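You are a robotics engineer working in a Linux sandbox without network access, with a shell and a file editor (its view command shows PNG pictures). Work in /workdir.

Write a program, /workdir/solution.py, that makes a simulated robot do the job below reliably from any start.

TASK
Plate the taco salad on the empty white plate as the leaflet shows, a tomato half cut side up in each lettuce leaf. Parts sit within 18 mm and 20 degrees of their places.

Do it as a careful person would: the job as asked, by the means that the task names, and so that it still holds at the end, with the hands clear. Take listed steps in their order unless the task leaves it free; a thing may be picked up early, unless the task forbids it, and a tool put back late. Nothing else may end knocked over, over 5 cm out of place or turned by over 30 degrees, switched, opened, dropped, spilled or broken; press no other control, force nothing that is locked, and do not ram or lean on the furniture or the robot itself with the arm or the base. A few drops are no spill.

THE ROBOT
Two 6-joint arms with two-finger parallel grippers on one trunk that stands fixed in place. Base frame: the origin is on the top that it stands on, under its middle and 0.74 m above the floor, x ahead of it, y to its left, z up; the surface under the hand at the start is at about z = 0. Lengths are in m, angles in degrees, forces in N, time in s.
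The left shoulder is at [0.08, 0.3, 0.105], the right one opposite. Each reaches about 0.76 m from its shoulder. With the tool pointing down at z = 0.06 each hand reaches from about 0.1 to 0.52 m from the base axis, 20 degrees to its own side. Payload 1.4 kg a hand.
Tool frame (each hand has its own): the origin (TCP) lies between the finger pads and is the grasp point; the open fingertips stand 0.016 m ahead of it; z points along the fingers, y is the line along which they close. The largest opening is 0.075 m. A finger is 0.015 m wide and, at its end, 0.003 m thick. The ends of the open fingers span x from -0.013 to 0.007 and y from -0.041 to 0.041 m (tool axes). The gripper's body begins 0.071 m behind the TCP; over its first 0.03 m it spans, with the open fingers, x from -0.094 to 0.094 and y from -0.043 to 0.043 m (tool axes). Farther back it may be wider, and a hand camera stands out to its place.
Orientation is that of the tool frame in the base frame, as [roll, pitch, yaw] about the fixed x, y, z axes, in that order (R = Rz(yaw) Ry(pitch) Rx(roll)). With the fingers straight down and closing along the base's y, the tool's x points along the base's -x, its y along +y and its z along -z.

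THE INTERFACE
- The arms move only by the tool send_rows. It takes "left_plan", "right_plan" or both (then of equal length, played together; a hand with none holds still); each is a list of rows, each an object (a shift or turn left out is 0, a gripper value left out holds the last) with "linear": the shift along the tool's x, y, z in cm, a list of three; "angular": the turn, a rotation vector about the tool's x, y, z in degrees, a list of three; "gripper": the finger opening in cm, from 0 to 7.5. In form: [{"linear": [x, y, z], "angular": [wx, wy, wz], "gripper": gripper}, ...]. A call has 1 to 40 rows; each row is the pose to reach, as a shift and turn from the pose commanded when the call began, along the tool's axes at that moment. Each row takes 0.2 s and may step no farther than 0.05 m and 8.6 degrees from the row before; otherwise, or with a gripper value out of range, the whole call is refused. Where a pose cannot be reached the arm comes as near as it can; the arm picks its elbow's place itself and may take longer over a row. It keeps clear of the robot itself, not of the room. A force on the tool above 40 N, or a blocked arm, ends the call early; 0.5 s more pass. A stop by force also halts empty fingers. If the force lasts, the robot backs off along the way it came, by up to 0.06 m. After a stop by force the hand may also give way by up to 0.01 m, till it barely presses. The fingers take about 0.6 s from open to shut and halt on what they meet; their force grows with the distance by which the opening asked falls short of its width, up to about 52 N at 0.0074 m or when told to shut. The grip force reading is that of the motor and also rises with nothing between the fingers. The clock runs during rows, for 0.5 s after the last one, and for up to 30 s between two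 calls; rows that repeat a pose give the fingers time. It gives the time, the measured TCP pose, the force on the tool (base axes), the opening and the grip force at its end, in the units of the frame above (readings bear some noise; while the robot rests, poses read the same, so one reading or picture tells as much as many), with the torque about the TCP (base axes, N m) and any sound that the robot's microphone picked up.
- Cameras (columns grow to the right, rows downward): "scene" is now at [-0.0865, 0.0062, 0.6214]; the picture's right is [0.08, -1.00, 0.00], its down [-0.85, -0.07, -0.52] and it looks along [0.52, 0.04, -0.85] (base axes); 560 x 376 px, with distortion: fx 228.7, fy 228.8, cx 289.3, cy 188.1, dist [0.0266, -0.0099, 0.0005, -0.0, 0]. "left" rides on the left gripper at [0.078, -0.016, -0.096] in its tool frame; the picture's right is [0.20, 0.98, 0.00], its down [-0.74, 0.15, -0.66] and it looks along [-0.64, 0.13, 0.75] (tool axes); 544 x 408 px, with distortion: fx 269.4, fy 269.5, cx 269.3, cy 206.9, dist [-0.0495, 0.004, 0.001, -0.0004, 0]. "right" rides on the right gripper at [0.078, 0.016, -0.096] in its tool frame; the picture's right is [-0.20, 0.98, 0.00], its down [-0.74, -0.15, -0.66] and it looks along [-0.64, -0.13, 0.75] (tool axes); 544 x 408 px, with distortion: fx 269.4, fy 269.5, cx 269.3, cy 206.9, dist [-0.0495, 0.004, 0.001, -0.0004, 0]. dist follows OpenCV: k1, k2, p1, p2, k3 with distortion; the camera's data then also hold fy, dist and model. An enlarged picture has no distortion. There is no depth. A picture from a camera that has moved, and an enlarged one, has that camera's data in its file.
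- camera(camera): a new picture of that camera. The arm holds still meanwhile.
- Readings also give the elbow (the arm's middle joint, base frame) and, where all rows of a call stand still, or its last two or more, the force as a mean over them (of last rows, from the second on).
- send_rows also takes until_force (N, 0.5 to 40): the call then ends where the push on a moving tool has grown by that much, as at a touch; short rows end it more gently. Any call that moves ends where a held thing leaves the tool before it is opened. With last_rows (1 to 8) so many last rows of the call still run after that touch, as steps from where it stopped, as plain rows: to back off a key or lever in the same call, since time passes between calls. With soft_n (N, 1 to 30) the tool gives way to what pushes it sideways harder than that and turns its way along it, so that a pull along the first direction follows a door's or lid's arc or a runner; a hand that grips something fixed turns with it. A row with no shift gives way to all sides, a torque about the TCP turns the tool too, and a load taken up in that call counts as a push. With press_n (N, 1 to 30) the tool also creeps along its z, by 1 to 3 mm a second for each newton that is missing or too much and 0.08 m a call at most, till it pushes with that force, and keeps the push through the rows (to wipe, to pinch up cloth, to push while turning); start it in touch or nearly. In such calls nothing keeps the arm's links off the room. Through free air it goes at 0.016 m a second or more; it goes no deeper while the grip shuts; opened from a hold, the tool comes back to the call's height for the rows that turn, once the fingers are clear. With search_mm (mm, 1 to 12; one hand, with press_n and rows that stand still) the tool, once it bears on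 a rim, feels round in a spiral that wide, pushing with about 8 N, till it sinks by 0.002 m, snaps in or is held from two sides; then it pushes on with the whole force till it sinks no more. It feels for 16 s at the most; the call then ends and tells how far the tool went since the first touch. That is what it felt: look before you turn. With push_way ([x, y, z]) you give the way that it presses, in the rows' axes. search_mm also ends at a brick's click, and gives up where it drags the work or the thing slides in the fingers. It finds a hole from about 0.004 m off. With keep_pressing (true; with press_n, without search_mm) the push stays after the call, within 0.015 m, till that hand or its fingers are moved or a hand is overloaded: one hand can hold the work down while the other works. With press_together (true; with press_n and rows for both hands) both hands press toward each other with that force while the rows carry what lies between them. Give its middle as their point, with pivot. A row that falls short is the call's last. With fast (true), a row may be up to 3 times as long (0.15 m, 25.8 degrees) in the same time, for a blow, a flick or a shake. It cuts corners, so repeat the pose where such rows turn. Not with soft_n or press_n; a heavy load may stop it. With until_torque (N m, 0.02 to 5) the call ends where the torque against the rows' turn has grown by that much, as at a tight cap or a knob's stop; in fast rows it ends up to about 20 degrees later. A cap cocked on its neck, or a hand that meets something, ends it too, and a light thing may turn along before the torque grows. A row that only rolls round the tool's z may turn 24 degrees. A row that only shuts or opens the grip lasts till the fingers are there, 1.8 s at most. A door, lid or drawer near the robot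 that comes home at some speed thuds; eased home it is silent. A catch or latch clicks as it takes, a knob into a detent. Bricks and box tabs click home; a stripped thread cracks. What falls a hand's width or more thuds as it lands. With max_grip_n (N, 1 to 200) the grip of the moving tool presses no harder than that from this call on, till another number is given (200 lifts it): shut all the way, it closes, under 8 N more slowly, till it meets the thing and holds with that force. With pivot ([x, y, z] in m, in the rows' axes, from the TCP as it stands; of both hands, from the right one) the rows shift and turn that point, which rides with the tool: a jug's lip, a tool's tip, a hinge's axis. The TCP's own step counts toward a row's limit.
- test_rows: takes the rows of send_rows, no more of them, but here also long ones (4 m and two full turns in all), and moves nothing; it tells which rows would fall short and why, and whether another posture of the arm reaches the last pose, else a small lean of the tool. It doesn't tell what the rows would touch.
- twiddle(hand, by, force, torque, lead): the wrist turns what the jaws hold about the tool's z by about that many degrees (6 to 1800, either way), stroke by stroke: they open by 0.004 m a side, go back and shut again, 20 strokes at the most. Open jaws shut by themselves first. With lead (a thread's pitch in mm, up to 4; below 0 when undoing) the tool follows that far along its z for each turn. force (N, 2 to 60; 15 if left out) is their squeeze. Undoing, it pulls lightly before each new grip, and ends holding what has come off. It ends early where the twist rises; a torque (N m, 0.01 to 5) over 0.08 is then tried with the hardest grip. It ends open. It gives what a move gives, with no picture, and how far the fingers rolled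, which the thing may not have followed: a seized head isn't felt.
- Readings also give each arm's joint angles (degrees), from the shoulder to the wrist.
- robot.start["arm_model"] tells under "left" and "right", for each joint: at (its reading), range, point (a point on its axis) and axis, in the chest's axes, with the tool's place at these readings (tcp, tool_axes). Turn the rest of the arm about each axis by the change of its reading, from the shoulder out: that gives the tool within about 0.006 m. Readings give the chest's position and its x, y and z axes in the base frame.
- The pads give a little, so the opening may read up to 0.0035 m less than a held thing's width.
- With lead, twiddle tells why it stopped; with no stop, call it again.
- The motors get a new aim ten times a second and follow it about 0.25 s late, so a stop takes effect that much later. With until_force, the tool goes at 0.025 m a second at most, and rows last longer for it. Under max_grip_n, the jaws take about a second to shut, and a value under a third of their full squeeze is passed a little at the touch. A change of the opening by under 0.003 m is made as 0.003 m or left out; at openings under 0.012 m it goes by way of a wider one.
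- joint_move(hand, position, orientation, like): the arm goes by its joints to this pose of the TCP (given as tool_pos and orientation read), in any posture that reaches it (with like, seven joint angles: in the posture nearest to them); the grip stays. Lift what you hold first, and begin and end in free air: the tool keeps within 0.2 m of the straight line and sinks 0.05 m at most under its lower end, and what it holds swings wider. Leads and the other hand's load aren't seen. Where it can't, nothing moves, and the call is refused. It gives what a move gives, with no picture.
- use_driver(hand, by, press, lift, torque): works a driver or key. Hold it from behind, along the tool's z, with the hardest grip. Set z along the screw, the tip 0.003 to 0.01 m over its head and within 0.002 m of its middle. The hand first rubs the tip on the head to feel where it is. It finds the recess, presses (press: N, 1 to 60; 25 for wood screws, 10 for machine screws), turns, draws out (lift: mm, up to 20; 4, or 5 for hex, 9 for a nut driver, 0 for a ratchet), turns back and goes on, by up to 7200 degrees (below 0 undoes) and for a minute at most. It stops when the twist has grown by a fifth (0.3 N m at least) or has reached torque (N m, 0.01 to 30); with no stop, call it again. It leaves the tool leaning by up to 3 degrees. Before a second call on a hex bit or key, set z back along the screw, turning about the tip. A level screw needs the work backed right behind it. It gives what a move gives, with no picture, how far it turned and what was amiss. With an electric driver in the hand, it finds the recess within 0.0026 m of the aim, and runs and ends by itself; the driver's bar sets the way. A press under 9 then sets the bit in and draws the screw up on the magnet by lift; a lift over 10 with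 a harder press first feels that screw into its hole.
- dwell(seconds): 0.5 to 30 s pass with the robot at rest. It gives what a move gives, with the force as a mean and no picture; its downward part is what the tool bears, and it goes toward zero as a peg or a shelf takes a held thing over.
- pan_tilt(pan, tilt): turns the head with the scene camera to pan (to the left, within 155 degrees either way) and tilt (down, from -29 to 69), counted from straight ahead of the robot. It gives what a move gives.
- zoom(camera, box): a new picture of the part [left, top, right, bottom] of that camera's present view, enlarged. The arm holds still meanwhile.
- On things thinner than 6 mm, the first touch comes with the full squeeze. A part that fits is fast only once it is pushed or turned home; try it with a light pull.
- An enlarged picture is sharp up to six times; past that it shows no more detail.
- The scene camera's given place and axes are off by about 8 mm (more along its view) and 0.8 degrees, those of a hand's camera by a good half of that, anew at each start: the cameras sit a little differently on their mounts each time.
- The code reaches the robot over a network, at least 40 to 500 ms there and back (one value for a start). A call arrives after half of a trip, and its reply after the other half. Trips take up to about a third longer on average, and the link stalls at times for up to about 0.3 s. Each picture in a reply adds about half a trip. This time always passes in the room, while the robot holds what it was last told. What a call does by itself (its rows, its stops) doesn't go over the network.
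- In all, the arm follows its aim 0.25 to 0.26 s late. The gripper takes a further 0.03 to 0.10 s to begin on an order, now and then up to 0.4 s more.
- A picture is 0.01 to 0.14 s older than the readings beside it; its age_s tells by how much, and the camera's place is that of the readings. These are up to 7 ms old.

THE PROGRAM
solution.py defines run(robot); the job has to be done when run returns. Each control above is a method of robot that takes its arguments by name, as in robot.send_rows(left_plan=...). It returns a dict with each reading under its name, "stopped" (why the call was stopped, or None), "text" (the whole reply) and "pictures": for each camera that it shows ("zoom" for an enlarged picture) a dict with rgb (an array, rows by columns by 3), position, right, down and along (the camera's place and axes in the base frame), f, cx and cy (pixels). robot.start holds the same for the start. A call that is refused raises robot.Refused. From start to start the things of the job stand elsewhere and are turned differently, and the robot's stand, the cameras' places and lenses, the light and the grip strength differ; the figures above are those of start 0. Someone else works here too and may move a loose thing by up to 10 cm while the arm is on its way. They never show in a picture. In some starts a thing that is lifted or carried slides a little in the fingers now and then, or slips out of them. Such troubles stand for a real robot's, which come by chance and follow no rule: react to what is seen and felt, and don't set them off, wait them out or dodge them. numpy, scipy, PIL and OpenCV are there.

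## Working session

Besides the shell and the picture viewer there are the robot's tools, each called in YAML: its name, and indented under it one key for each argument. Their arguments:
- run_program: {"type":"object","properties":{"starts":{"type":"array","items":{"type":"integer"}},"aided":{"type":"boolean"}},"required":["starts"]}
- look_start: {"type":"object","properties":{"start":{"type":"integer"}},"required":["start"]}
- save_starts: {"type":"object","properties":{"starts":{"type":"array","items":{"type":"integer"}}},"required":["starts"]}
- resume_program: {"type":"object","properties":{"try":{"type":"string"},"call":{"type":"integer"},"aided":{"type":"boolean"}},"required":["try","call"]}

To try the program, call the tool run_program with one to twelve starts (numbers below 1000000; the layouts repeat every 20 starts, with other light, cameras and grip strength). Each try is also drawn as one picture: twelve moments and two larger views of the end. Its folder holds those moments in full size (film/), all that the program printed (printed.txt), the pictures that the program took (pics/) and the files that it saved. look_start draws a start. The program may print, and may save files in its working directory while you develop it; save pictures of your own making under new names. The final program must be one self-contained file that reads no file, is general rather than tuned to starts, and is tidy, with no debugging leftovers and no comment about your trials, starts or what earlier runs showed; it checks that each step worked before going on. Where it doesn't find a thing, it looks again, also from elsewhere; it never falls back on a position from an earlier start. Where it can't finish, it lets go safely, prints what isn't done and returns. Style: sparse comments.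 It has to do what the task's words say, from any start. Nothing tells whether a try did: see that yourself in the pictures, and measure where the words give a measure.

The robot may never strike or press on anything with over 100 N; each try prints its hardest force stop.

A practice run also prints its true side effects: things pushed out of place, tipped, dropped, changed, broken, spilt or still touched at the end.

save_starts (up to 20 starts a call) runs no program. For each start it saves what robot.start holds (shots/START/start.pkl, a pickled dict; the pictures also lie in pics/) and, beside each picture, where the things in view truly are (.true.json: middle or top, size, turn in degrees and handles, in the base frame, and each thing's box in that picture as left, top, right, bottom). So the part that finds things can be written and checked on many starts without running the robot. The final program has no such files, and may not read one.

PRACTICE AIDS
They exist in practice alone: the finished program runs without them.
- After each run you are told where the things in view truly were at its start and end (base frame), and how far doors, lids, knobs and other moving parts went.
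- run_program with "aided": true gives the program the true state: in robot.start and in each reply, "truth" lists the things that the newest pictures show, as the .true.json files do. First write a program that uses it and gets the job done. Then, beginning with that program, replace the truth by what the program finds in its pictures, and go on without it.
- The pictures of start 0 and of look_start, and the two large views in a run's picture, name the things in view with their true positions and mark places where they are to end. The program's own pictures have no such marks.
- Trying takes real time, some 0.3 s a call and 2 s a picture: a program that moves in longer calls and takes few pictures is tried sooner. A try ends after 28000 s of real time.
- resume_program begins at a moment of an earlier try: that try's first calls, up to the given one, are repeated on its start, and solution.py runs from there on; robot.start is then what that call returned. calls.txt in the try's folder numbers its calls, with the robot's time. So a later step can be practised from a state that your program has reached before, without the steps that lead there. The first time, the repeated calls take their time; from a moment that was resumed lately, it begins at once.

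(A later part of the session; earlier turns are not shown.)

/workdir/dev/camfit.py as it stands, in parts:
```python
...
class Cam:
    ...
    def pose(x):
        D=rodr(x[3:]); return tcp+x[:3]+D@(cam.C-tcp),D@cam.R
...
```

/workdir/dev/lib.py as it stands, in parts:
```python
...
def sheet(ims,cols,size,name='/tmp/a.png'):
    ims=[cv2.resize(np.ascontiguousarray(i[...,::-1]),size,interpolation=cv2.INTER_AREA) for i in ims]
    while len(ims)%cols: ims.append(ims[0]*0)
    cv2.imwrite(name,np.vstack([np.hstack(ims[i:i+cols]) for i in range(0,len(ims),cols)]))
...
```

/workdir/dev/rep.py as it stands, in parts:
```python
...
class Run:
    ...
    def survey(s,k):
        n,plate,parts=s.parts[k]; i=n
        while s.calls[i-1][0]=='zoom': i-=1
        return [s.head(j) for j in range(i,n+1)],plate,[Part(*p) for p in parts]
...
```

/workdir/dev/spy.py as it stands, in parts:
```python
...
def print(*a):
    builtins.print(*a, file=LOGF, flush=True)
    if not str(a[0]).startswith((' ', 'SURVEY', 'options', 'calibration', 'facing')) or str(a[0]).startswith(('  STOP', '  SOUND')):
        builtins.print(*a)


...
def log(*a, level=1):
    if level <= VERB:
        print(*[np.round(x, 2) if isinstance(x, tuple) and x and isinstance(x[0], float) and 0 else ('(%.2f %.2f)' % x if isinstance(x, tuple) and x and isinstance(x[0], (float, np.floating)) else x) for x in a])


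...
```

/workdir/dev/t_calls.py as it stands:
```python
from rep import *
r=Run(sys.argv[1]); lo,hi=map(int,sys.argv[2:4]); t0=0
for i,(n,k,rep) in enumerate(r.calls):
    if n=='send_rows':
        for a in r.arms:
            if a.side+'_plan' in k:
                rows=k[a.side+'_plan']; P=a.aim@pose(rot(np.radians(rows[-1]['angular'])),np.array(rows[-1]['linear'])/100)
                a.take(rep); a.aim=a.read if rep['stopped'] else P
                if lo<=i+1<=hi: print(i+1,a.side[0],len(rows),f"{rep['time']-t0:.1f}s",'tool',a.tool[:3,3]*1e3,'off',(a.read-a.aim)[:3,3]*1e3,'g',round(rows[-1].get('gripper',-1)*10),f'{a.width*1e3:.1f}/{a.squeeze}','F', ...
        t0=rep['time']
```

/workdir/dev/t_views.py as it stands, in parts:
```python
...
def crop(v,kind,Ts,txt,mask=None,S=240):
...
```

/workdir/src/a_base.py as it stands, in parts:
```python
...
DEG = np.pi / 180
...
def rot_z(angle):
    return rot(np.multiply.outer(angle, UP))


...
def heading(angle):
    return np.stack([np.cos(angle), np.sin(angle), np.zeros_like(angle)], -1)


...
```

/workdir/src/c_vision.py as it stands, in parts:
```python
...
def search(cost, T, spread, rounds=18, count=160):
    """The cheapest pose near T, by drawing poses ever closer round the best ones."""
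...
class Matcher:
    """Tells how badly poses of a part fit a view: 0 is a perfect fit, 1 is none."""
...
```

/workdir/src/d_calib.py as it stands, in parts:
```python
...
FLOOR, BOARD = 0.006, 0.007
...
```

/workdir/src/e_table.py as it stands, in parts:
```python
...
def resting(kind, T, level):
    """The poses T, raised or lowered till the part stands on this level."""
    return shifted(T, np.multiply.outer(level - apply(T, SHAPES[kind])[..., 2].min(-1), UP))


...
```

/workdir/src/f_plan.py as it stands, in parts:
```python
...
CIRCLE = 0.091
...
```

run_program:
  starts: [101,108,106]
  aided: true

```text
start 101: the program ran to its end; ended at 1132 s after 710 calls; force stops 0; side effects: none; picture: runs/083_start101/film.png
truly, at the start (base frame, m): serving plate middle [0.36, 0.0, 0.012], turned -90.0 degrees; filled tortilla bowl middle [0.417, 0.368, 0.034], turned -163.0 degrees; salsa pot middle [0.209, 0.302, 0.02], turned -145.0 degrees; sour cream pot middle [0.304, 0.259, 0.022], turned 75.0 degrees; lettuce leaf middle [0.2, -0.22, 0.014], turned -49.0 degrees; vine tomato half middle [0.459, -0.405, 0.015], turned 155.0 degrees; lettuce leaf middle [0.35, -0.24, 0.018], turned -91.0 degrees; vine tomato half middle [0.398, -0.381, 0.015], turned -166.0 degrees; lettuce leaf middle [0.487, -0.32, 0.015], turned -81.0 degrees; vine tomato half middle [0.365, -0.325, 0.015], turned -90.0 degrees; lime wedge middle [0.311, -0.355, 0.019], turned -90.0 degrees; lime wedge middle [0.256, -0.355, 0.019], turned -84.0 degrees; prep board middle [0.349, 0.278, 0.004], turned -88.0 degrees; prep board middle [0.35, -0.295, 0.004], turned -90.0 degrees; checked tea towel middle [0.367, 0.535, 0.024], its own corners [[0.404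, 0.484, 0.001], [0.246, 0.552, 0.001], [0.293, 0.468, 0.001], [0.553, 0.599, 0.001]], 17% lying open; plating leaflet middle [0.629, -0.004, 0.133], turned -92.0 degrees
truly, at the end (base frame, m): serving plate middle [0.36, 0.0, 0.012], turned -90.0 degrees; filled tortilla bowl middle [0.361, -0.005, 0.033], turned -88.0 degrees; salsa pot middle [0.274, 0.033, 0.021], turned 5.0 degrees; sour cream pot middle [0.278, -0.04, 0.021], turned -135.0 degrees; lettuce leaf middle [0.39, 0.088, 0.017], turned -22.0 degrees; vine tomato half middle [0.392, 0.091, 0.017], turned -101.0 degrees; lettuce leaf middle [0.454, 0.002, 0.017], turned -88.0 degrees; vine tomato half middle [0.456, 0.0, 0.017], turned -72.0 degrees; lettuce leaf middle [0.396, -0.086, 0.017], turned -160.0 degrees; vine tomato half middle [0.396, -0.088, 0.017], turned -82.0 degrees; lime wedge middle [0.323, 0.082, 0.018], turned 25.0 degrees; lime wedge middle [0.32, -0.086, 0.018], turned 154.0 degrees; checked tea towel middle [0.367, 0.535, 0.024], its own corners [[0.404, 0.484, 0.001], [0.246, 0.552, 0.001], [0.293, 0.468, 0.001], [0.553, 0.599, 0.001]], 17% lying open
Not done: leaf at 68 degrees
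FINAL tries {('leaf', 68): 5, ('leaf', -68): 1.4} cpu 67
SCORE bow5/2 lea4/2 lea5/0 lea3/-2 tom5 tom7 tom4 sou3 sal5 lim2/0 lim4/-1

start 108: the program ran to its end; ended at 886 s after 489 calls; force stops 0; side effects: none; picture: runs/083_start108/film.png
truly, at the start (base frame, m): serving plate middle [0.36, 0.1, 0.012], turned -90.0 degrees; filled tortilla bowl middle [0.436, 0.359, 0.034], turned 9.0 degrees; salsa pot middle [0.325, 0.321, 0.022], turned 89.0 degrees; lettuce leaf middle [0.267, -0.14, 0.018], turned -86.0 degrees; vine tomato half middle [0.257, -0.319, 0.01], turned -175.0 degrees; lettuce leaf middle [0.35, -0.14, 0.018], turned -91.0 degrees; vine tomato half middle [0.309, -0.32, 0.01], turned 62.0 degrees; lettuce leaf middle [0.474, -0.115, 0.018], turned 109.0 degrees; vine tomato half middle [0.471, -0.266, 0.015], turned -54.0 degrees; lime wedge middle [0.311, -0.255, 0.019], turned -90.0 degrees; lime wedge middle [0.256, -0.255, 0.019], turned -84.0 degrees; prep board middle [0.366, 0.401, 0.004], turned -80.0 degrees; prep board middle [0.35, -0.195, 0.004], turned -90.0 degrees; plating leaflet middle [0.628, 0.086, 0.133], turned -89.0 degrees; checked tea towel middle [0.367, 0.635, 0.024], its own corners [[0.404, 0.584, 0.001], [0.246, 0.652, 0.001], [0.293, 0.568, 0.001], [0.553, 0.699, 0.001]], 17% lying open
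truly, at the end (base frame, m): serving plate middle [0.36, 0.1, 0.012], turned -90.0 degrees; filled tortilla bowl middle [0.359, 0.101, 0.033], turned -88.0 degrees; salsa pot middle [0.275, 0.134, 0.021], turned -6.0 degrees; sour cream pot middle [0.276, 0.059, 0.021], turned 29.0 degrees; lettuce leaf middle [0.454, 0.103, 0.017], turned -88.0 degrees; vine tomato half middle [0.396, 0.191, 0.017], turned -155.0 degrees; lettuce leaf middle [0.395, 0.189, 0.017], turned -19.0 degrees; vine tomato half middle [0.454, 0.104, 0.017], turned 172.0 degrees; lettuce leaf middle [0.394, 0.012, 0.017], turned -157.0 degrees; vine tomato half middle [0.394, 0.011, 0.017], turned -23.0 degrees; lime wedge middle [0.325, 0.016, 0.018], turned 155.0 degrees; lime wedge middle [0.319, 0.181, 0.018], turned 27.0 degrees; checked tea towel middle [0.367, 0.635, 0.024], its own corners [[0.404, 0.584, 0.001], [0.246, 0.652, 0.001], [0.293, 0.568, 0.001], [0.553, 0.699, 0.001]], 17% lying open
  STOP 216 stopped in row 1 (right hand): the held thing left the tool; the commanded pose is now the measured one
The taco salad is plated.
FINAL tries {} cpu 55
SCORE bow1/2 lea4/2 lea5/3 lea4/1 tom5 tom7 tom5 sou4 sal4 lim3/2 lim4/0

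start 106: the program ran to its end; ended at 966 s after 732 calls; force stops 0; side effects: none; picture: runs/083_start106/film.png
truly, at the start (base frame, m): serving plate middle [0.36, 0.15, 0.012], turned -90.0 degrees; filled tortilla bowl middle [0.431, 0.492, 0.034], turned 15.0 degrees; salsa pot middle [0.187, 0.357, 0.015], turned -104.0 degrees; sour cream pot middle [0.165, 0.431, 0.015], turned -22.0 degrees; lettuce leaf middle [0.225, -0.055, 0.018], turned 177.0 degrees; vine tomato half middle [0.358, -0.248, 0.015], turned 103.0 degrees; lettuce leaf middle [0.27, -0.129, 0.018], turned -17.0 degrees; vine tomato half middle [0.477, -0.241, 0.015], turned 153.0 degrees; lettuce leaf middle [0.438, -0.052, 0.018], turned -150.0 degrees; vine tomato half middle [0.459, -0.169, 0.015], turned -116.0 degrees; lime wedge middle [0.311, -0.205, 0.019], turned -90.0 degrees; lime wedge middle [0.256, -0.205, 0.019], turned -84.0 degrees; prep board middle [0.372, 0.444, 0.004], turned -86.0 degrees; prep board middle [0.35, -0.145, 0.004], turned -90.0 degrees; plating leaflet middle [0.623, 0.144, 0.133], turned -90.0 degrees; checked tea towel middle [0.367, 0.685, 0.024], its own corners [[0.404, 0.634, 0.001], [0.246, 0.702, 0.001], [0.293, 0.618, 0.001], [0.553, 0.749, 0.001]], 17% lying open
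truly, at the end (base frame, m): serving plate middle [0.36, 0.15, 0.012], turned -90.0 degrees; filled tortilla bowl middle [0.358, 0.153, 0.033], turned -89.0 degrees; salsa pot middle [0.275, 0.184, 0.021], turned -69.0 degrees; sour cream pot middle [0.277, 0.109, 0.021], turned 108.0 degrees; lettuce leaf middle [0.456, 0.15, 0.017], turned 91.0 degrees; vine tomato half middle [0.456, 0.15, 0.017], turned 171.0 degrees; lettuce leaf middle [0.394, 0.237, 0.017], turned 160.0 degrees; vine tomato half middle [0.396, 0.237, 0.017], turned -122.0 degrees; lettuce leaf middle [0.394, 0.062, 0.017], turned 22.0 degrees; vine tomato half middle [0.395, 0.063, 0.017], turned -141.0 degrees; lime wedge middle [0.322, 0.069, 0.018], turned 156.0 degrees; lime wedge middle [0.317, 0.233, 0.018], turned 26.0 degrees; checked tea towel middle [0.367, 0.685, 0.024], its own corners [[0.404, 0.634, 0.001], [0.246, 0.702, 0.001], [0.293, 0.618, 0.001], [0.553, 0.749, 0.001]], 17% lying open
  STOP 165 stopped in row 1 (left hand): the held thing left the tool; the commanded pose is now the measured one
  STOP 210 stopped in row 1 (right hand): the held thing left the tool; the commanded pose is now the measured one
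  STOP 254 stopped in row 1 (left hand): the held thing left the tool; the commanded pose is now the measured one
  STOP 441 stopped in row 1 (right hand): the held thing left the tool; the commanded pose is now the measured one
The taco salad is plated.
FINAL tries {('sour cream', -156): 3.0} cpu 93
SCORE bow4/1 lea5/1 lea3/2 lea4/0 tom5 tom3 tom3 sou4 sal4 lim5/1 lim2/1
```

```bash
cd /workdir; grep -v "^  miss\|^  rim\|^  in hand\|^  touch\|detour" runs/083_start101/log.txt | cut -c1-190 | sed -n 10,75p
```

```text
  set down 2.3 tilt 26 lean 0 off [ 0. -0.  0.] elbow 79
  put (0.37 1.00) [-3.9 -1.3  1.7] yaw -45 tilt 0 | err [ 8.  -0.8  1.7] yaw -2 ttilt 0 z 0.033
SURVEY 74 11  worst leaf 0.45 
options [(2.9, None, 'l', False), (3.9, None, 'r', False)]
  hover bowl True (0.36 1.00) shift [-5.8 -1.7 -2.7] z 3.6 tilt 0 | err [ 3.7 -4.  -2.4] yaw -0 ttilt 0 z 0.033
  narrowed 0.0078 0.0
  canted 0.0073 3.3
  canted 0.0076 3.6
  shut True 0.0076 3.6 tilt 26 opening 29 elbow 132
  set down 1.9 tilt 30 lean 0 off [0. 0. 0.] elbow 114
  put (0.38 1.00) [ 2.2 -6.4  1.1] yaw 0 tilt 0 | err [ 7.1 -3.6  1.1] yaw -1 ttilt 0 z 0.033
SURVEY 105 11  worst leaf 0.45 bow3/2
options [(6.2, 68, 'l', False), (6.4, 68, 'r', False)]
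  hover leaf True (0.49 1.00) shift [-2.1  2.2  5.6] z 5.1 tilt 9 | err [ 6.4 -1.1  4.7] yaw -0 ttilt 11 z 0.014
  shut True 0.0424 2.0 tilt 19 opening 68 elbow 35
  set down 2.5 tilt 11 lean 6 off [1.3 3.3 2.1] elbow 82
  put (0.49 1.00) [-1.6  3.   1.6] yaw -2 tilt 0 | err [ 7.8 -2.6  1.1] yaw -1 ttilt 0 z 0.017
SURVEY 141 11  worst leaf 1.04 bow3/2 lea2/10
options [(7.3, -68, 'r', True), (10.1, -68, 'r', False)]
  hover leaf True (0.40 1.00) shift [-3.6 -1.6 -0.6] z 6.6 tilt 0 | err [ 3.6 -3.  -0.9] yaw 1 ttilt 0 z 0.018
  shut True 0.0446 2.9 tilt 0 opening 68 elbow 112
  set down 0.1 tilt 2 lean 0 off [0. 0. 0.] elbow 125
  put (0.47 1.00) [ 0.2 -1.2  1.4] yaw -60 tilt 0 | err [ 8.5 -3.6  0.9] yaw 1 ttilt 0 z 0.011
SURVEY 171 11  worst leaf 1.04 bow3/2 lea2/10
options [(10.2, 0, 'l', False), (10.6, -68, 'r', False)]
  hover leaf True (0.36 1.00) shift [0.7 2.8 1. ] z 1.8 tilt 0 | err [7.5 0.6 1.3] yaw -0 ttilt 0 z 0.011
  shut True 0.0446 3.0 tilt 20 opening 68 elbow 100
  set down 9.5 tilt 32 lean 12 off [3.5 0.  3.4] elbow 54
  put (0.64 1.00) [4.4 3.  1.2] yaw -5 tilt 0 | err [7.5 0.5 0.7] yaw -6 ttilt 0 z 0.017
SURVEY 203 11  worst leaf 1.06 bow3/5 lea3/3 lea2/11
options [(20.2, -68, 'r', True), (1002.0, -68, 'l', False)]
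  hover leaf True (0.33 1.00) shift [ 2.  -5.2 -5.8] z 1.0 tilt 23 | err [ 3.4 -3.3  0.6] yaw 1 ttilt 24 z 0.015
  shut True 0.0443 1.3 tilt 29 opening 56 elbow 60
  set down 1.6 tilt 24 lean 6 off [0.  0.  2.1] elbow 111
  put (0.56 1.00) [-1.2 -0.7  4.2] yaw -89 tilt 0 | err [ 7.2 -5.   3.7] yaw 1 ttilt 0 z 0.011
SURVEY 236 11  worst leaf 1.06 bow4/5 lea3/3 lea2/11
options [(11.7, -68, 'r', False), (23.2, -68, 'l', False)]
  hover leaf True (0.43 1.00) shift [ 1.  -2.   1.9] z 2.6 tilt 0 | err [ 8.1 -4.3  2.1] yaw 2 ttilt 0 z 0.011
  shut True 0.0446 2.7 tilt 0 opening 68 elbow 120
  set down 9.5 tilt 9 lean 6 off [ 1.3 -3.2  1.4] elbow 74
  put (0.79 1.00) [ 1.6 -2.3  1.6] yaw -2 tilt 0 | err [ 6.1 -2.5  1.1] yaw 0 ttilt 0 z 0.017
SURVEY 266 11  worst leaf 1.05 bow3/5 lea3/3 lea2/10 lea1/7
options [(3.2, -68, 'r', False), (3.6, -68, 'r', False)]
  hover tomato True (0.09 1.00) shift [-4.8  3.9  0.3] z 7.7 tilt 0 | err [3.4 2.6 1.1] yaw -2 ttilt 0 z 0.015
  shut True 0.0281 4.1 tilt 0 opening 52 elbow 108
  leaf 0.4 0.64 -1.7
  set down 1.3 tilt 0 lean 0 off [0. 0. 0.] elbow 89
  put (0.13 1.00) [ 2.1 -2.5 -2.6] yaw -10 tilt 0 | err [ 7.9 -3.  -2.2] yaw 4 ttilt 0 z 0.017
SURVEY 299 11  worst leaf 1.06 bow3/5 lea3/3 lea2/11 lea1/7 tom4/3
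options [(5.4, 0, 'r', False), (5.5, 0, 'r', False)]
  hover tomato True (0.07 1.00) shift [-1.9  0.2  0.9] z 8.2 tilt 0 | err [ 6.3 -1.3  1.5] yaw 70 ttilt 0 z 0.015
  shut True 0.0294 1.4 tilt 0 opening 52 elbow 99
  leaf 0.36 0.55 1.5
  set down 2.3 tilt 10 lean 10 off [0.  0.  0.1] elbow 36
  put (0.20 0.89) [ 2.3 -0.2 -2.4] yaw -6 tilt 0 | err [ 7.7 -0.4 -2. ] yaw 67 ttilt 0 z 0.017
SURVEY 329 11  worst leaf 1.05 bow3/5 lea3/3 lea2/10 lea1/7 tom4/3 tom4/3
options [(6.9, 68, 'r', False), (1004.0, 68, 'l', False)]
  hover tomato True (0.06 1.00) shift [-2.3 -1.2  0.8] z 7.6 tilt 0 | err [ 6.  -2.6  0.9] yaw -10 ttilt 0 z 0.015
  shut True 0.0289 2.3 tilt 10 opening 52 elbow 80
  leaf 0.34 0.76 -3.6
  set down 4.7 tilt 20 lean 10 off [0.  0.  0.1] elbow 54
  put (0.30 1.00) [-0.6  6.9 -3.2] yaw 5 tilt 0 | err [ 6.5  0.8 -2.9] yaw -5 ttilt 0 z 0.017
SURVEY 361 11  worst leaf 1.04 bow3/5 lea3/3 lea2/10 lea1/7 tom4/3 tom5/3 tom5/3
options [(2.4, -156, 'l', False), (2.9, 156, 'l', False)]
  hover sour cream True (0.15 1.00) shift [-3.5  4.4  0.8] z 4.6 tilt 0 | err [ 4.4  2.3 -2.4] yaw -6 ttilt 0 z 0.022
  shut True 0.0432 6.8 tilt 0 opening 67 elbow 121
```

```bash
cd /workdir; grep -v "^  miss\|^  rim\|^  in hand\|^  touch\|detour" runs/083_start106/log.txt | cut -c1-190 | awk '/hover s/ && !f {f=1} f' | head -40; grep -c . runs/083_start108/log.txt; grep "refused\|SHORT" runs/083_start108/log.txt | cut -c1-200
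```

```text
  hover salsa True (0.12 1.00) shift [ 3.1  5.3 -2.2] z 1.7 tilt 0 | err [ 4.7 -2.   1.7] yaw -60 ttilt 0 z 0.015
  shut True 0.0439 3.9 tilt 11 opening 67 elbow 145
  set down 1.0 tilt 11 lean 0 off [0. 0. 0.] elbow 127
  put (0.47 1.00) [-1.1 -1.8  0.4] yaw 64 tilt 0 | err [ 2.2 -4.5  0.4] yaw -71 ttilt 0 z 0.021
SURVEY 563 10 ['sour cream'] worst tomato 0.49 bow2/4 lea3/3 lea2/3 lea2/3 tom4/4 tom4/3 tom2/5 sal1/2
options []
SURVEY 589 11  worst sour cream 0.99 bow2/6 lea3/3 lea2/3 lea2/3 tom4/3 tom4/3 tom4/3 sal1/2
options [(2.7, -156, 'l', False), (1002.7, -156, 'r', False)]
  hover sour cream True (0.32 1.00) shift [-1.3  4.9 -0.5] z 2.3 tilt 0 | err [ 1.8 -1.7  2.3] yaw 65 ttilt 0 z 0.015
  shut True 0.0437 9.8 tilt 0 opening 67 elbow 138
  set down 0.0 tilt 0 lean 0 off [0. 0. 0.] elbow 119
  put (0.14 1.00) [-0.6 -1.4  2.1] yaw -20 tilt 0 | err [-0.  -3.1  2.1] yaw 76 ttilt 0 z 0.021
SURVEY 617 11  worst bowl 0.56 bow2/6 lea3/3 lea2/3 lea2/3 tom4/3 tom4/3 tom5/3 sou2/2 sal1/2
options [(9.3, -115, 'r', True), (9.4, -115, 'r', True)]
  hover lime True (0.19 1.00) shift [ 1.5 -1.3 -1.4] z 5.3 tilt 0 | err [ 0.8 -7.3 -1.7] yaw 1 ttilt 0 z 0.019
  shut True 0.0405 8.6 tilt 0 opening 64 elbow 116
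  set down 1.7 tilt 7 lean 4 off [0.  0.  0.8] elbow 119
  put (0.32 1.00) [-0.3  1.3  0.5] yaw -60 tilt 0 | err [ 0.5 -5.7  0.5] yaw 0 ttilt 0 z 0.012
SURVEY 645 11  worst bowl 0.55 bow2/6 lea3/3 lea2/3 lea2/3 tom4/3 tom4/3 tom4/3 sou2/2 sal1/2
options [(3.3, -115, 'l', False), (4.2, -115, 'r', False)]
  hover lime True (0.15 1.00) shift [-0.4  0.8  1.3] z 1.5 tilt 0 | err [ 1.  -3.5  1.5] yaw -1 ttilt 0 z 0.012
  shut True 0.0403 8.5 tilt 0 opening 64 elbow 112
  set down 2.1 tilt 2 lean 0 off [0. 0. 0.] elbow 99
  put (0.34 1.00) [-1.9  1.2 -0.3] yaw 0 tilt 0 | err [-2.  -6.4 -0.3] yaw -2 ttilt 0 z 0.018
SURVEY 671 11  worst bowl 0.57 bow2/6 lea3/3 lea2/3 lea2/3 tom4/3 tom5/3 tom4/3 sou2/2 sal1/2 lim2/3
options [(9.5, 115, 'r', True), (15.3, 115, 'l', True)]
  hover lime True (0.17 1.00) shift [-1.1  0.1 -1.2] z 5.6 tilt 0 | err [-1.8 -5.5 -1.4] yaw 0 ttilt 0 z 0.019
  shut True 0.0406 6.9 tilt 0 opening 64 elbow 128
  set down 0.1 tilt 2 lean 0 off [0. 0. 0.] elbow 103
  relieved 11.3 [ 0.5 -1.4 13.7]
  relieved 10.9 [ 0.2 -0.7 12. ]
  put (0.67 1.00) [ 8.9 15.4  4. ] yaw -1 tilt 0 | err [ 2.7 -6.6  4. ] yaw -1 ttilt 0 z 0.012
SURVEY 706 11  worst bowl 0.55 bow2/6 lea3/3 lea2/3 lea2/3 tom4/3 tom4/3 tom4/3 sou2/2 sal1/2 lim2/2
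options [(5.3, 115, 'l', False), (24.3, 115, 'r', False)]
  hover lime True (0.41 1.00) shift [ 0.8 -0.5  3.7] z 3.7 tilt 0 | err [ 1.9 -5.3  3.7] yaw -1 ttilt 0 z 0.012
  shut True 0.0405 8.7 tilt 10 opening 64 elbow 110
  set down 3.7 tilt 14 lean 4 off [-3.3  1.2  1. ] elbow 124
  put (0.55 1.00) [-2.8  0.5  2.7] yaw 0 tilt 0 | err [ 3.5 -6.1  2.7] yaw -1 ttilt 0 z 0.018
SURVEY 731 11  worst bowl 0.56 bow2/6 lea3/3 lea2/3 lea2/3 tom4/3 tom4/3 tom4/3 sou2/2 sal1/2 lim1/4 lim2/2
The taco salad is plated.
162
  SHORT []
  SHORT ["left hand out of reach, approached as far as the arm can: row 18 (row 18: the arm would meet the robot's body; short by 0.004 m and 3.0 degrees)"]
```

```bash
cd /workdir; grep -n -B6 -A6 "SHORT \[\"" runs/083_start108/log.txt | cut -c1-200; grep -B8 -A3 "relieved 11.3" runs/083_start106/log.txt | cut -c1-200; cd dev; python t_calls.py 083_start106 678 703 | cut -c1-200; grep -n "lost\|SURVEY" ../runs/083_start101/log.txt | tail -14 | cut -c1-160; cat t_parts.py
```

```text
109-  put (0.53 1.00) [ 0.7 -0.2 -0.4] yaw -1 tilt 0 | err [ 4.5  3.5 -0.4] yaw -19 ttilt 0 z 0.021
110-SURVEY 355 11  worst bowl 0.45 bow1/4 lea2/3 lea3/3 lea2/3 tom2/2 tom5/3 tom4/3 sal2/2
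111-options [(2.7, -156, 'l', False), (1002.7, -156, 'r', False)]
112-  hover sour cream True (0.11 1.00) shift [-2.4  0.6 -2.4] z -0.2 tilt 0 | err [-1.5 -2.1 -0.2] yaw -7 ttilt 0 z 0.015
113-  shut True 0.0434 7.8 tilt 0 opening 67 elbow 144
114-  detour 25 0.77 0.5
115:  SHORT ["left hand out of reach, approached as far as the arm can: row 18 (row 18: the arm would meet the robot's body; short by 0.004 m and 3.0 degrees)"]
116-  detour 27 0.62 0.33
117-  in hand 0.55 [-0.9  3.1 -0.6] [-0.1  1.2  0. ] 0.0434 8.2 | err [6.  2.7 2.2] yaw -6 ttilt 1 z 0.07
118-  rim [45, 44] 47 [-2.4  2.2 -0.1]
119-  set down 0.0 tilt 1 lean 0 off [0. 0. 0.] elbow 110
120-  rim [61, 60] 61 [-0.1  1.1 -0.4]
121-  put (0.17 0.98) [-1.6 -0.6  2.2] yaw 16 tilt 0 | err [1.4 4.  2.2] yaw 11 ttilt 0 z 0.021
SURVEY 671 11  worst bowl 0.57 bow2/6 lea3/3 lea2/3 lea2/3 tom4/3 tom5/3 tom4/3 sou2/2 sal1/2 lim2/3
options [(9.5, 115, 'r', True), (15.3, 115, 'l', True)]
  hover lime True (0.17 1.00) shift [-1.1  0.1 -1.2] z 5.6 tilt 0 | err [-1.8 -5.5 -1.4] yaw 0 ttilt 0 z 0.019
  shut True 0.0406 6.9 tilt 0 opening 64 elbow 128
  in hand 0.13 [-0.1  0.1  0.1] [-0.5 -1.6 -0.5] 0.0406 7.0 | err [ 2.1 -6.1  1.2] yaw 1 ttilt 1 z 0.054
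  rim [15, 20] 31 [ -8.6 -16.8  12.5]
  set down 0.1 tilt 2 lean 0 off [0. 0. 0.] elbow 103
  miss [-1.   1.4  1.1] [ 0.6  1.2 11.8] then [ 0.7  1.  11.3]
  relieved 11.3 [ 0.5 -1.4 13.7]
  miss [-0.4 -0.1 -0.7] [ 0.5  0.7 11.4] then [ 0.3  0.8 10.9]
  relieved 10.9 [ 0.2 -0.7 12. ]
  rim [41, 43] 59 [ 8.5 15.5 -6.2]
678 r 3 1.3s tool [ 241.9 -212.2   47.6] off [ 0.6 -0.1  2.3] g -10 63.6/0.0 F [0.1, 0.1, 0.4] 
680 r 5 2.9s tool [ 241.5 -211.5   24.2] off [0.7 0.7 1.1] g -10 63.6/0.1 F [2.1, 0.7, 0.9] 
681 r 1 2.3s tool [ 241.  -211.5   23.8] off [0.2 0.7 0.6] g 0 40.6/6.4 F [0.3, 0.6, 0.7] 
683 r 18 5.6s tool [192.9  -7.6  60.8] off [ 0.3 -0.2  1.2] g -10 40.6/7.0 F [0.3, -1.2, -0.7] 
686 r 4 3.1s tool [201.2  10.   61.1] off [-0.2  0.7  0.3] g -10 40.6/6.5 F [0.0, -1.3, -1.3] 
687 r 5 1.7s tool [200.3  10.9  21.9] off [-1.1  1.7  1.5] g -10 40.6/6.5 F [-0.1, -2.3, -0.3] 
689 r 4 2.8s tool [202.   10.4  18.3] off [-0.5  2.4 13.1] g -10 40.6/7.5 F [-0.9, 3.0, 8.1] 
690 r 3 1.3s tool [202.1  10.1  17.8] off [ 0.2  3.3 16.7] g -10 40.6/7.6 F [-0.6, 1.5, 9.2] 
691 r 5 1.7s tool [201.8   7.8  20.1] off [-0.5 -0.   1.4] g -10 40.6/6.9 F [-0.3, -0.5, -0.4] 
692 r 3 1.3s tool [200.9   9.1  19.9] off [-0.4 -0.1 -0.6] g -10 40.6/7.2 F [-0.4, -0.8, 0.3] 
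694 r 4 2.7s tool [201.9   9.9  17.9] off [ 0.1  0.4 10.8] g -10 40.6/7.6 F [-0.6, 1.4, 5.6] 
695 r 3 1.3s tool [201.6  10.   17.4] off [ 0.4  1.1 14.4] g -10 40.6/7.3 F [0.6, 1.7, 8.1] 
696 r 4 1.5s tool [201.6   8.5  18.5] off [-0.1 -0.9  0.1] g -10 40.6/6.9 F [0.3, -1.3, -0.6] 
697 r 1 1.1s tool [201.4   8.7  18.5] off [-0.3 -0.7  0.1] g 50 49.6/0.1 F [-0.7, -1.0, -0.2] 
698 r 1 0.9s tool [201.4   8.7  18.5] off [-0.3 -0.7  0.1] g -10 49.6/0.0 F [-0.4, -0.2, 0.1] 
699 r 6 2.1s tool [201.3   7.6  66. ] off [ 0.5 -1.7 -2.6] g -10 49.6/0.1 F [0.3, -1.9, -1.3] 
700 r 3 1.3s tool [202.1   7.1  89.6] off [ 0.8 -0.5 -1.4] g 75 74.6/0.1 F [-0.7, -0.2, -2.1] 
703 r 25 7.4s tool [ -35.7 -562.7  148.6] off [-0.1  0.4 -1.4] g 75 74.6/0.0 F [0.6, 1.1, -1.1] 
79:SURVEY 266 11  worst leaf 1.05 bow3/5 lea3/3 lea2/10 lea1/7
90:SURVEY 299 11  worst leaf 1.06 bow3/5 lea3/3 lea2/11 lea1/7 tom4/3
101:SURVEY 329 11  worst leaf 1.05 bow3/5 lea3/3 lea2/10 lea1/7 tom4/3 tom4/3
113:SURVEY 361 11  worst leaf 1.04 bow3/5 lea3/3 lea2/10 lea1/7 tom4/3 tom5/3 tom5/3
123:SURVEY 388 11  worst leaf 1.03 bow3/5 lea3/3 lea2/10 lea1/7 tom4/3 tom5/3 tom4/3 sou2/1
132:SURVEY 416 11  worst leaf 1.05 bow3/5 lea3/3 lea2/10 lea1/7 tom4/3 tom5/3 tom5/3 sou2/2 sal2/2
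142:SURVEY 442 11  worst leaf 1.3 bow3/5 lea3/3 lea2/13 lea1/7 tom4/2 tom5/3 tom4/3 sou2/1 sal2/2 lim2/5
151:SURVEY 470 11  worst leaf 1.16 bow3/5 lea3/3 lea2/12 lea2/6 tom4/4 tom5/3 tom5/3 sou2/1 sal2/3 lim3/6
161:  lost leaf [397.8  85.4  18.1] (1.30 0.97)
162:SURVEY 506 10 ['leaf'] worst leaf 0.72 bow3/5 lea3/3 lea1/7 tom4/3 tom5/3 tom5/3 sou2/2 sal2/2 lim2/5 lim2/3
164:SURVEY 569 10 ['leaf'] worst leaf 0.72 bow3/5 lea3/3 lea1/7 tom4/3 tom5/3 tom5/3 sou2/2 sal2/2 lim2/5 lim2/3
166:SURVEY 632 10 ['leaf'] worst leaf 0.71 bow3/5 lea3/3 lea1/7 tom4/3 tom5/3 tom4/3 sou2/2 sal2/2 lim2/5 lim2/3
167:SURVEY 645 10 ['leaf'] worst leaf 0.7 bow3/5 lea3/3 lea1/7 tom4/3 tom5/3 tom4/3 sou2/2 sal2/2 lim2/5 lim2/3
169:SURVEY 709 10 ['leaf'] worst leaf 0.72 bow3/5 lea3/4 lea1/7 tom4/3 tom5/3 tom4/3 sou2/2 sal2/2 lim2/5 lim2/3
from rep import *
r=Run(sys.argv[1]); kind=sys.argv[2]; lo,hi=map(int,sys.argv[3:5])
for n,plate,parts in r.parts:
    if not lo<=n<=hi: continue
    tr={}
    for c in r.calls[max(0,n-12):n]:
        for t in c[2].get('truth') or []: tr[tuple(t['centre'])]=t
    tr=list(tr.values())
    for k,T in parts:
        if k!=kind: continue
        c=[t for t in tr if KIND.get(t['name'])==k]
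        t=min(c,key=lambda t:np.linalg.norm(t['centre']-T[:3,3])) if c else None
        print(n,T[:3,3]*1e3,'z axis',T[:3,2].round(2)*10,'tilt',round(tilt_of(T)/DEG),'| true',t and (np.array(t['centre'])*1e3,t['tilt'],t['yaw']),'plate',plate*1e3)
```

```bash
cd /workdir; python - <<'EOF'
import glob,re,numpy as np
n=0
for f in sorted(glob.glob('runs/0[78]*/log.txt')):
    L=open(f).read().split('\n')
    for i,l in enumerate(L):
        m=re.match(r'  rim \[(\d+), (\d+)\] (\d+) \[(.*)\]',l)
        if not m: continue
        n+=1
        a,b,due=map(int,m.groups()[:3]); e=np.array(m.group(4).split(),float)
        best=b>1.2*a; c=b if best else a
        ok=c>max(18,.35*due) and np.linalg.norm(e)<30
        if (best and ok) or (ok and np.linalg.norm(e)>13) or (not ok and due>=30):
            prev=L[i-1]; pe=re.search(r'err (\[.*?\])',prev)
            print(f.split('/')[1],a,b,due,e,'ok' if ok else 'REJ','hand' if prev.startswith('  in hand') else 'after',pe.group(1) if pe else '')
print(n)
EOF
cd dev; cat > t_x.py <<'EOF'
from rep import *
r=Run('083_start101'); ims=[]
for k in (5,8,14,16):
    vs,plate,parts=r.survey(k); v=vs[1]; M=Matcher(v,plate)
    T=resting('leaf',pose(rot_z(158*DEG),plate+CIRCLE*heading(68*DEG)),FLOOR)
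    ims+= [crop(v,'leaf',[T],str(r.parts[k][0]),M.masks['leafy'],S=360),crop(v,'leaf',[T],'',None,S=360)]
sheet(ims,4,(360,360))
EOF
python t_x.py
```

```text
070_start44 54 55 58 [ -2.4 -14.4  -0.3] ok hand [-2.   2.   3.3]
070_start51 35 35 37 [ 0.3 13.7  0.5] ok hand [ 11.6 -13.1   2.3]
070_start53 40 49 61 [-1.4 -7.5 -1.2] ok hand [ 4.7 -3.3  2.7]
077_start53 35 43 52 [-0.2 -9.5 -1.6] ok hand [3.3 0.8 0.7]
077_start61 6 17 32 [  0.6 186.5  -0.9] REJ hand [15.4  3.5  6.3]
077_start61 44 55 86 [-27.2  25.6   0.1] REJ after 
077_start62 43 43 45 [13.   2.1  2.4] ok hand [-8.8  1.6 -1.4]
077_start63 44 59 70 [-2.3 -9.6 -3.2] ok hand [4.8 0.1 3.5]
077_start65 24 33 49 [ 1.7 -3.7  9.9] ok hand [ 1.4  5.4 -0.1]
077_start65 47 61 74 [-27.   -9.4  42.8] REJ after 
077_start67 43 42 50 [-14.2 -40.8  -0.1] REJ hand [ 9.3 30.1  0.6]
077_start68 43 46 75 [  3.7   7.3 -23.3] ok after 
077_start68 24 24 24 [-2.5 -8.8 20.6] ok hand [ 11.6   4.  -20.6]
079_start64 10 22 35 [-8.5 -3.8 -6.8] ok hand [1.9 0.5 2.7]
079_start73 41 53 58 [-1.4 -8.6  0.9] ok hand [ 4.9 -2.6  1.3]
079_start75 10 19 36 [-5.3 -6.9 -3.1] ok after 
079_start77 38 51 52 [ -2.1 -15.8   2.6] ok hand [ 2.2 -0.7  0.9]
079_start82 46 46 46 [  5.2 -16.7  -1.6] ok hand [3.5 8.1 3.5]
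079_start82 30 30 32 [ -6.3 -10.6  -6.3] ok hand [ 8.3 -1.9  4.3]
080_start80 31 31 43 [  6.4   1.4 -21.2] ok hand [-7.9  1.7  1.3]
080_start80 53 71 67 [-7.5 -1.3 19.5] ok after 
080_start81 50 65 72 [-25.8  -5.   58.4] REJ after 
080_start82 35 37 53 [ -0.4  -2.7 -17.1] ok hand [ 5.  11.4  4. ]
080_start82 56 57 55 [ 4.4 -9.9  8.8] ok after 
080_start83 40 51 62 [ -3.5 -11.1  -2.7] ok hand [5.1 1.  3.4]
080_start88 19 29 36 [-2.7 -8.7 -1.3] ok hand [ 5.6 -3.   1.7]
080_start93 45 45 44 [ 14.8 -11.6  -1. ] ok hand [-1.1  4.6 -1.4]
080_start93 45 45 44 [ 14.9 -10.3  -0.6] ok hand [-0.5  2.9 -1.8]
080_start93 40 49 56 [-1.8 -9.3 -1.8] ok hand [ 3.1 -2.3  1.4]
081_start73 5 5 31 [3.1 0.7 7.7] REJ hand [ 8.8 -5.1  3.9]
081_start73 42 52 46 [ -4.9 -19.   25.7] REJ hand [ 4.2 -4.6  1.1]
081_start85 45 59 52 [-16.6 -11.6   5.7] ok after 
081_start97 16 16 37 [3.  2.  1.8] REJ hand [ 4.1 -8.8  0.4]
083_start106 34 43 55 [-2.7 -9.7 -0.4] ok hand [ 1.5 -2.3  1.3]
083_start106 15 20 31 [ -8.6 -16.8  12.5] ok hand [ 2.1 -6.1  1.2]
083_start106 41 43 59 [ 8.5 15.5 -6.2] ok after 
083_start108 13 14 33 [ 1.2 -0.3  2.1] REJ hand [ 5.  -1.5 -2.4]
1733
```

View /tmp/a.png

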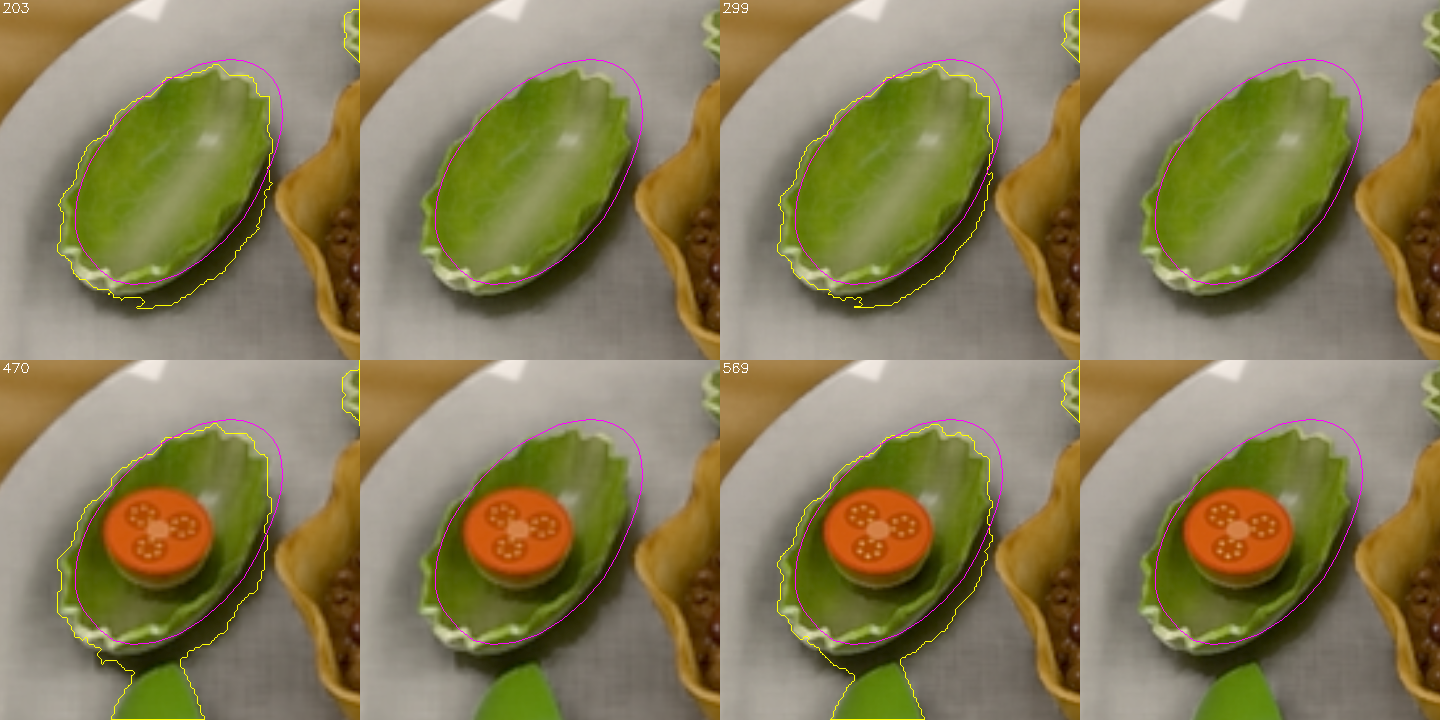

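```bash
cd /workdir; ls; cat build.sh; wc -l src/*.py dev/final_082.py; ls runs | tail -8
```

```text
__pycache__
build.sh
dev
pics
runs
shots
solution.py
src
start0
#!/bin/sh
cd /workdir
if [ "$1" = final ]; then cat src/*.py | grep -v '#D$' > solution.py; else cat src/*.py dev/spy.py > solution.py; fi
python -m py_compile solution.py
   215 src/a_base.py
   261 src/b_arm.py
   250 src/c_vision.py
   156 src/d_calib.py
   250 src/e_table.py
   236 src/f_plan.py
   452 src/g_main.py
  1780 dev/final_082.py
  3600 total
082_start110
082_start112
082_start114
082_start115
082_start116
083_start101
083_start106
083_start108
```

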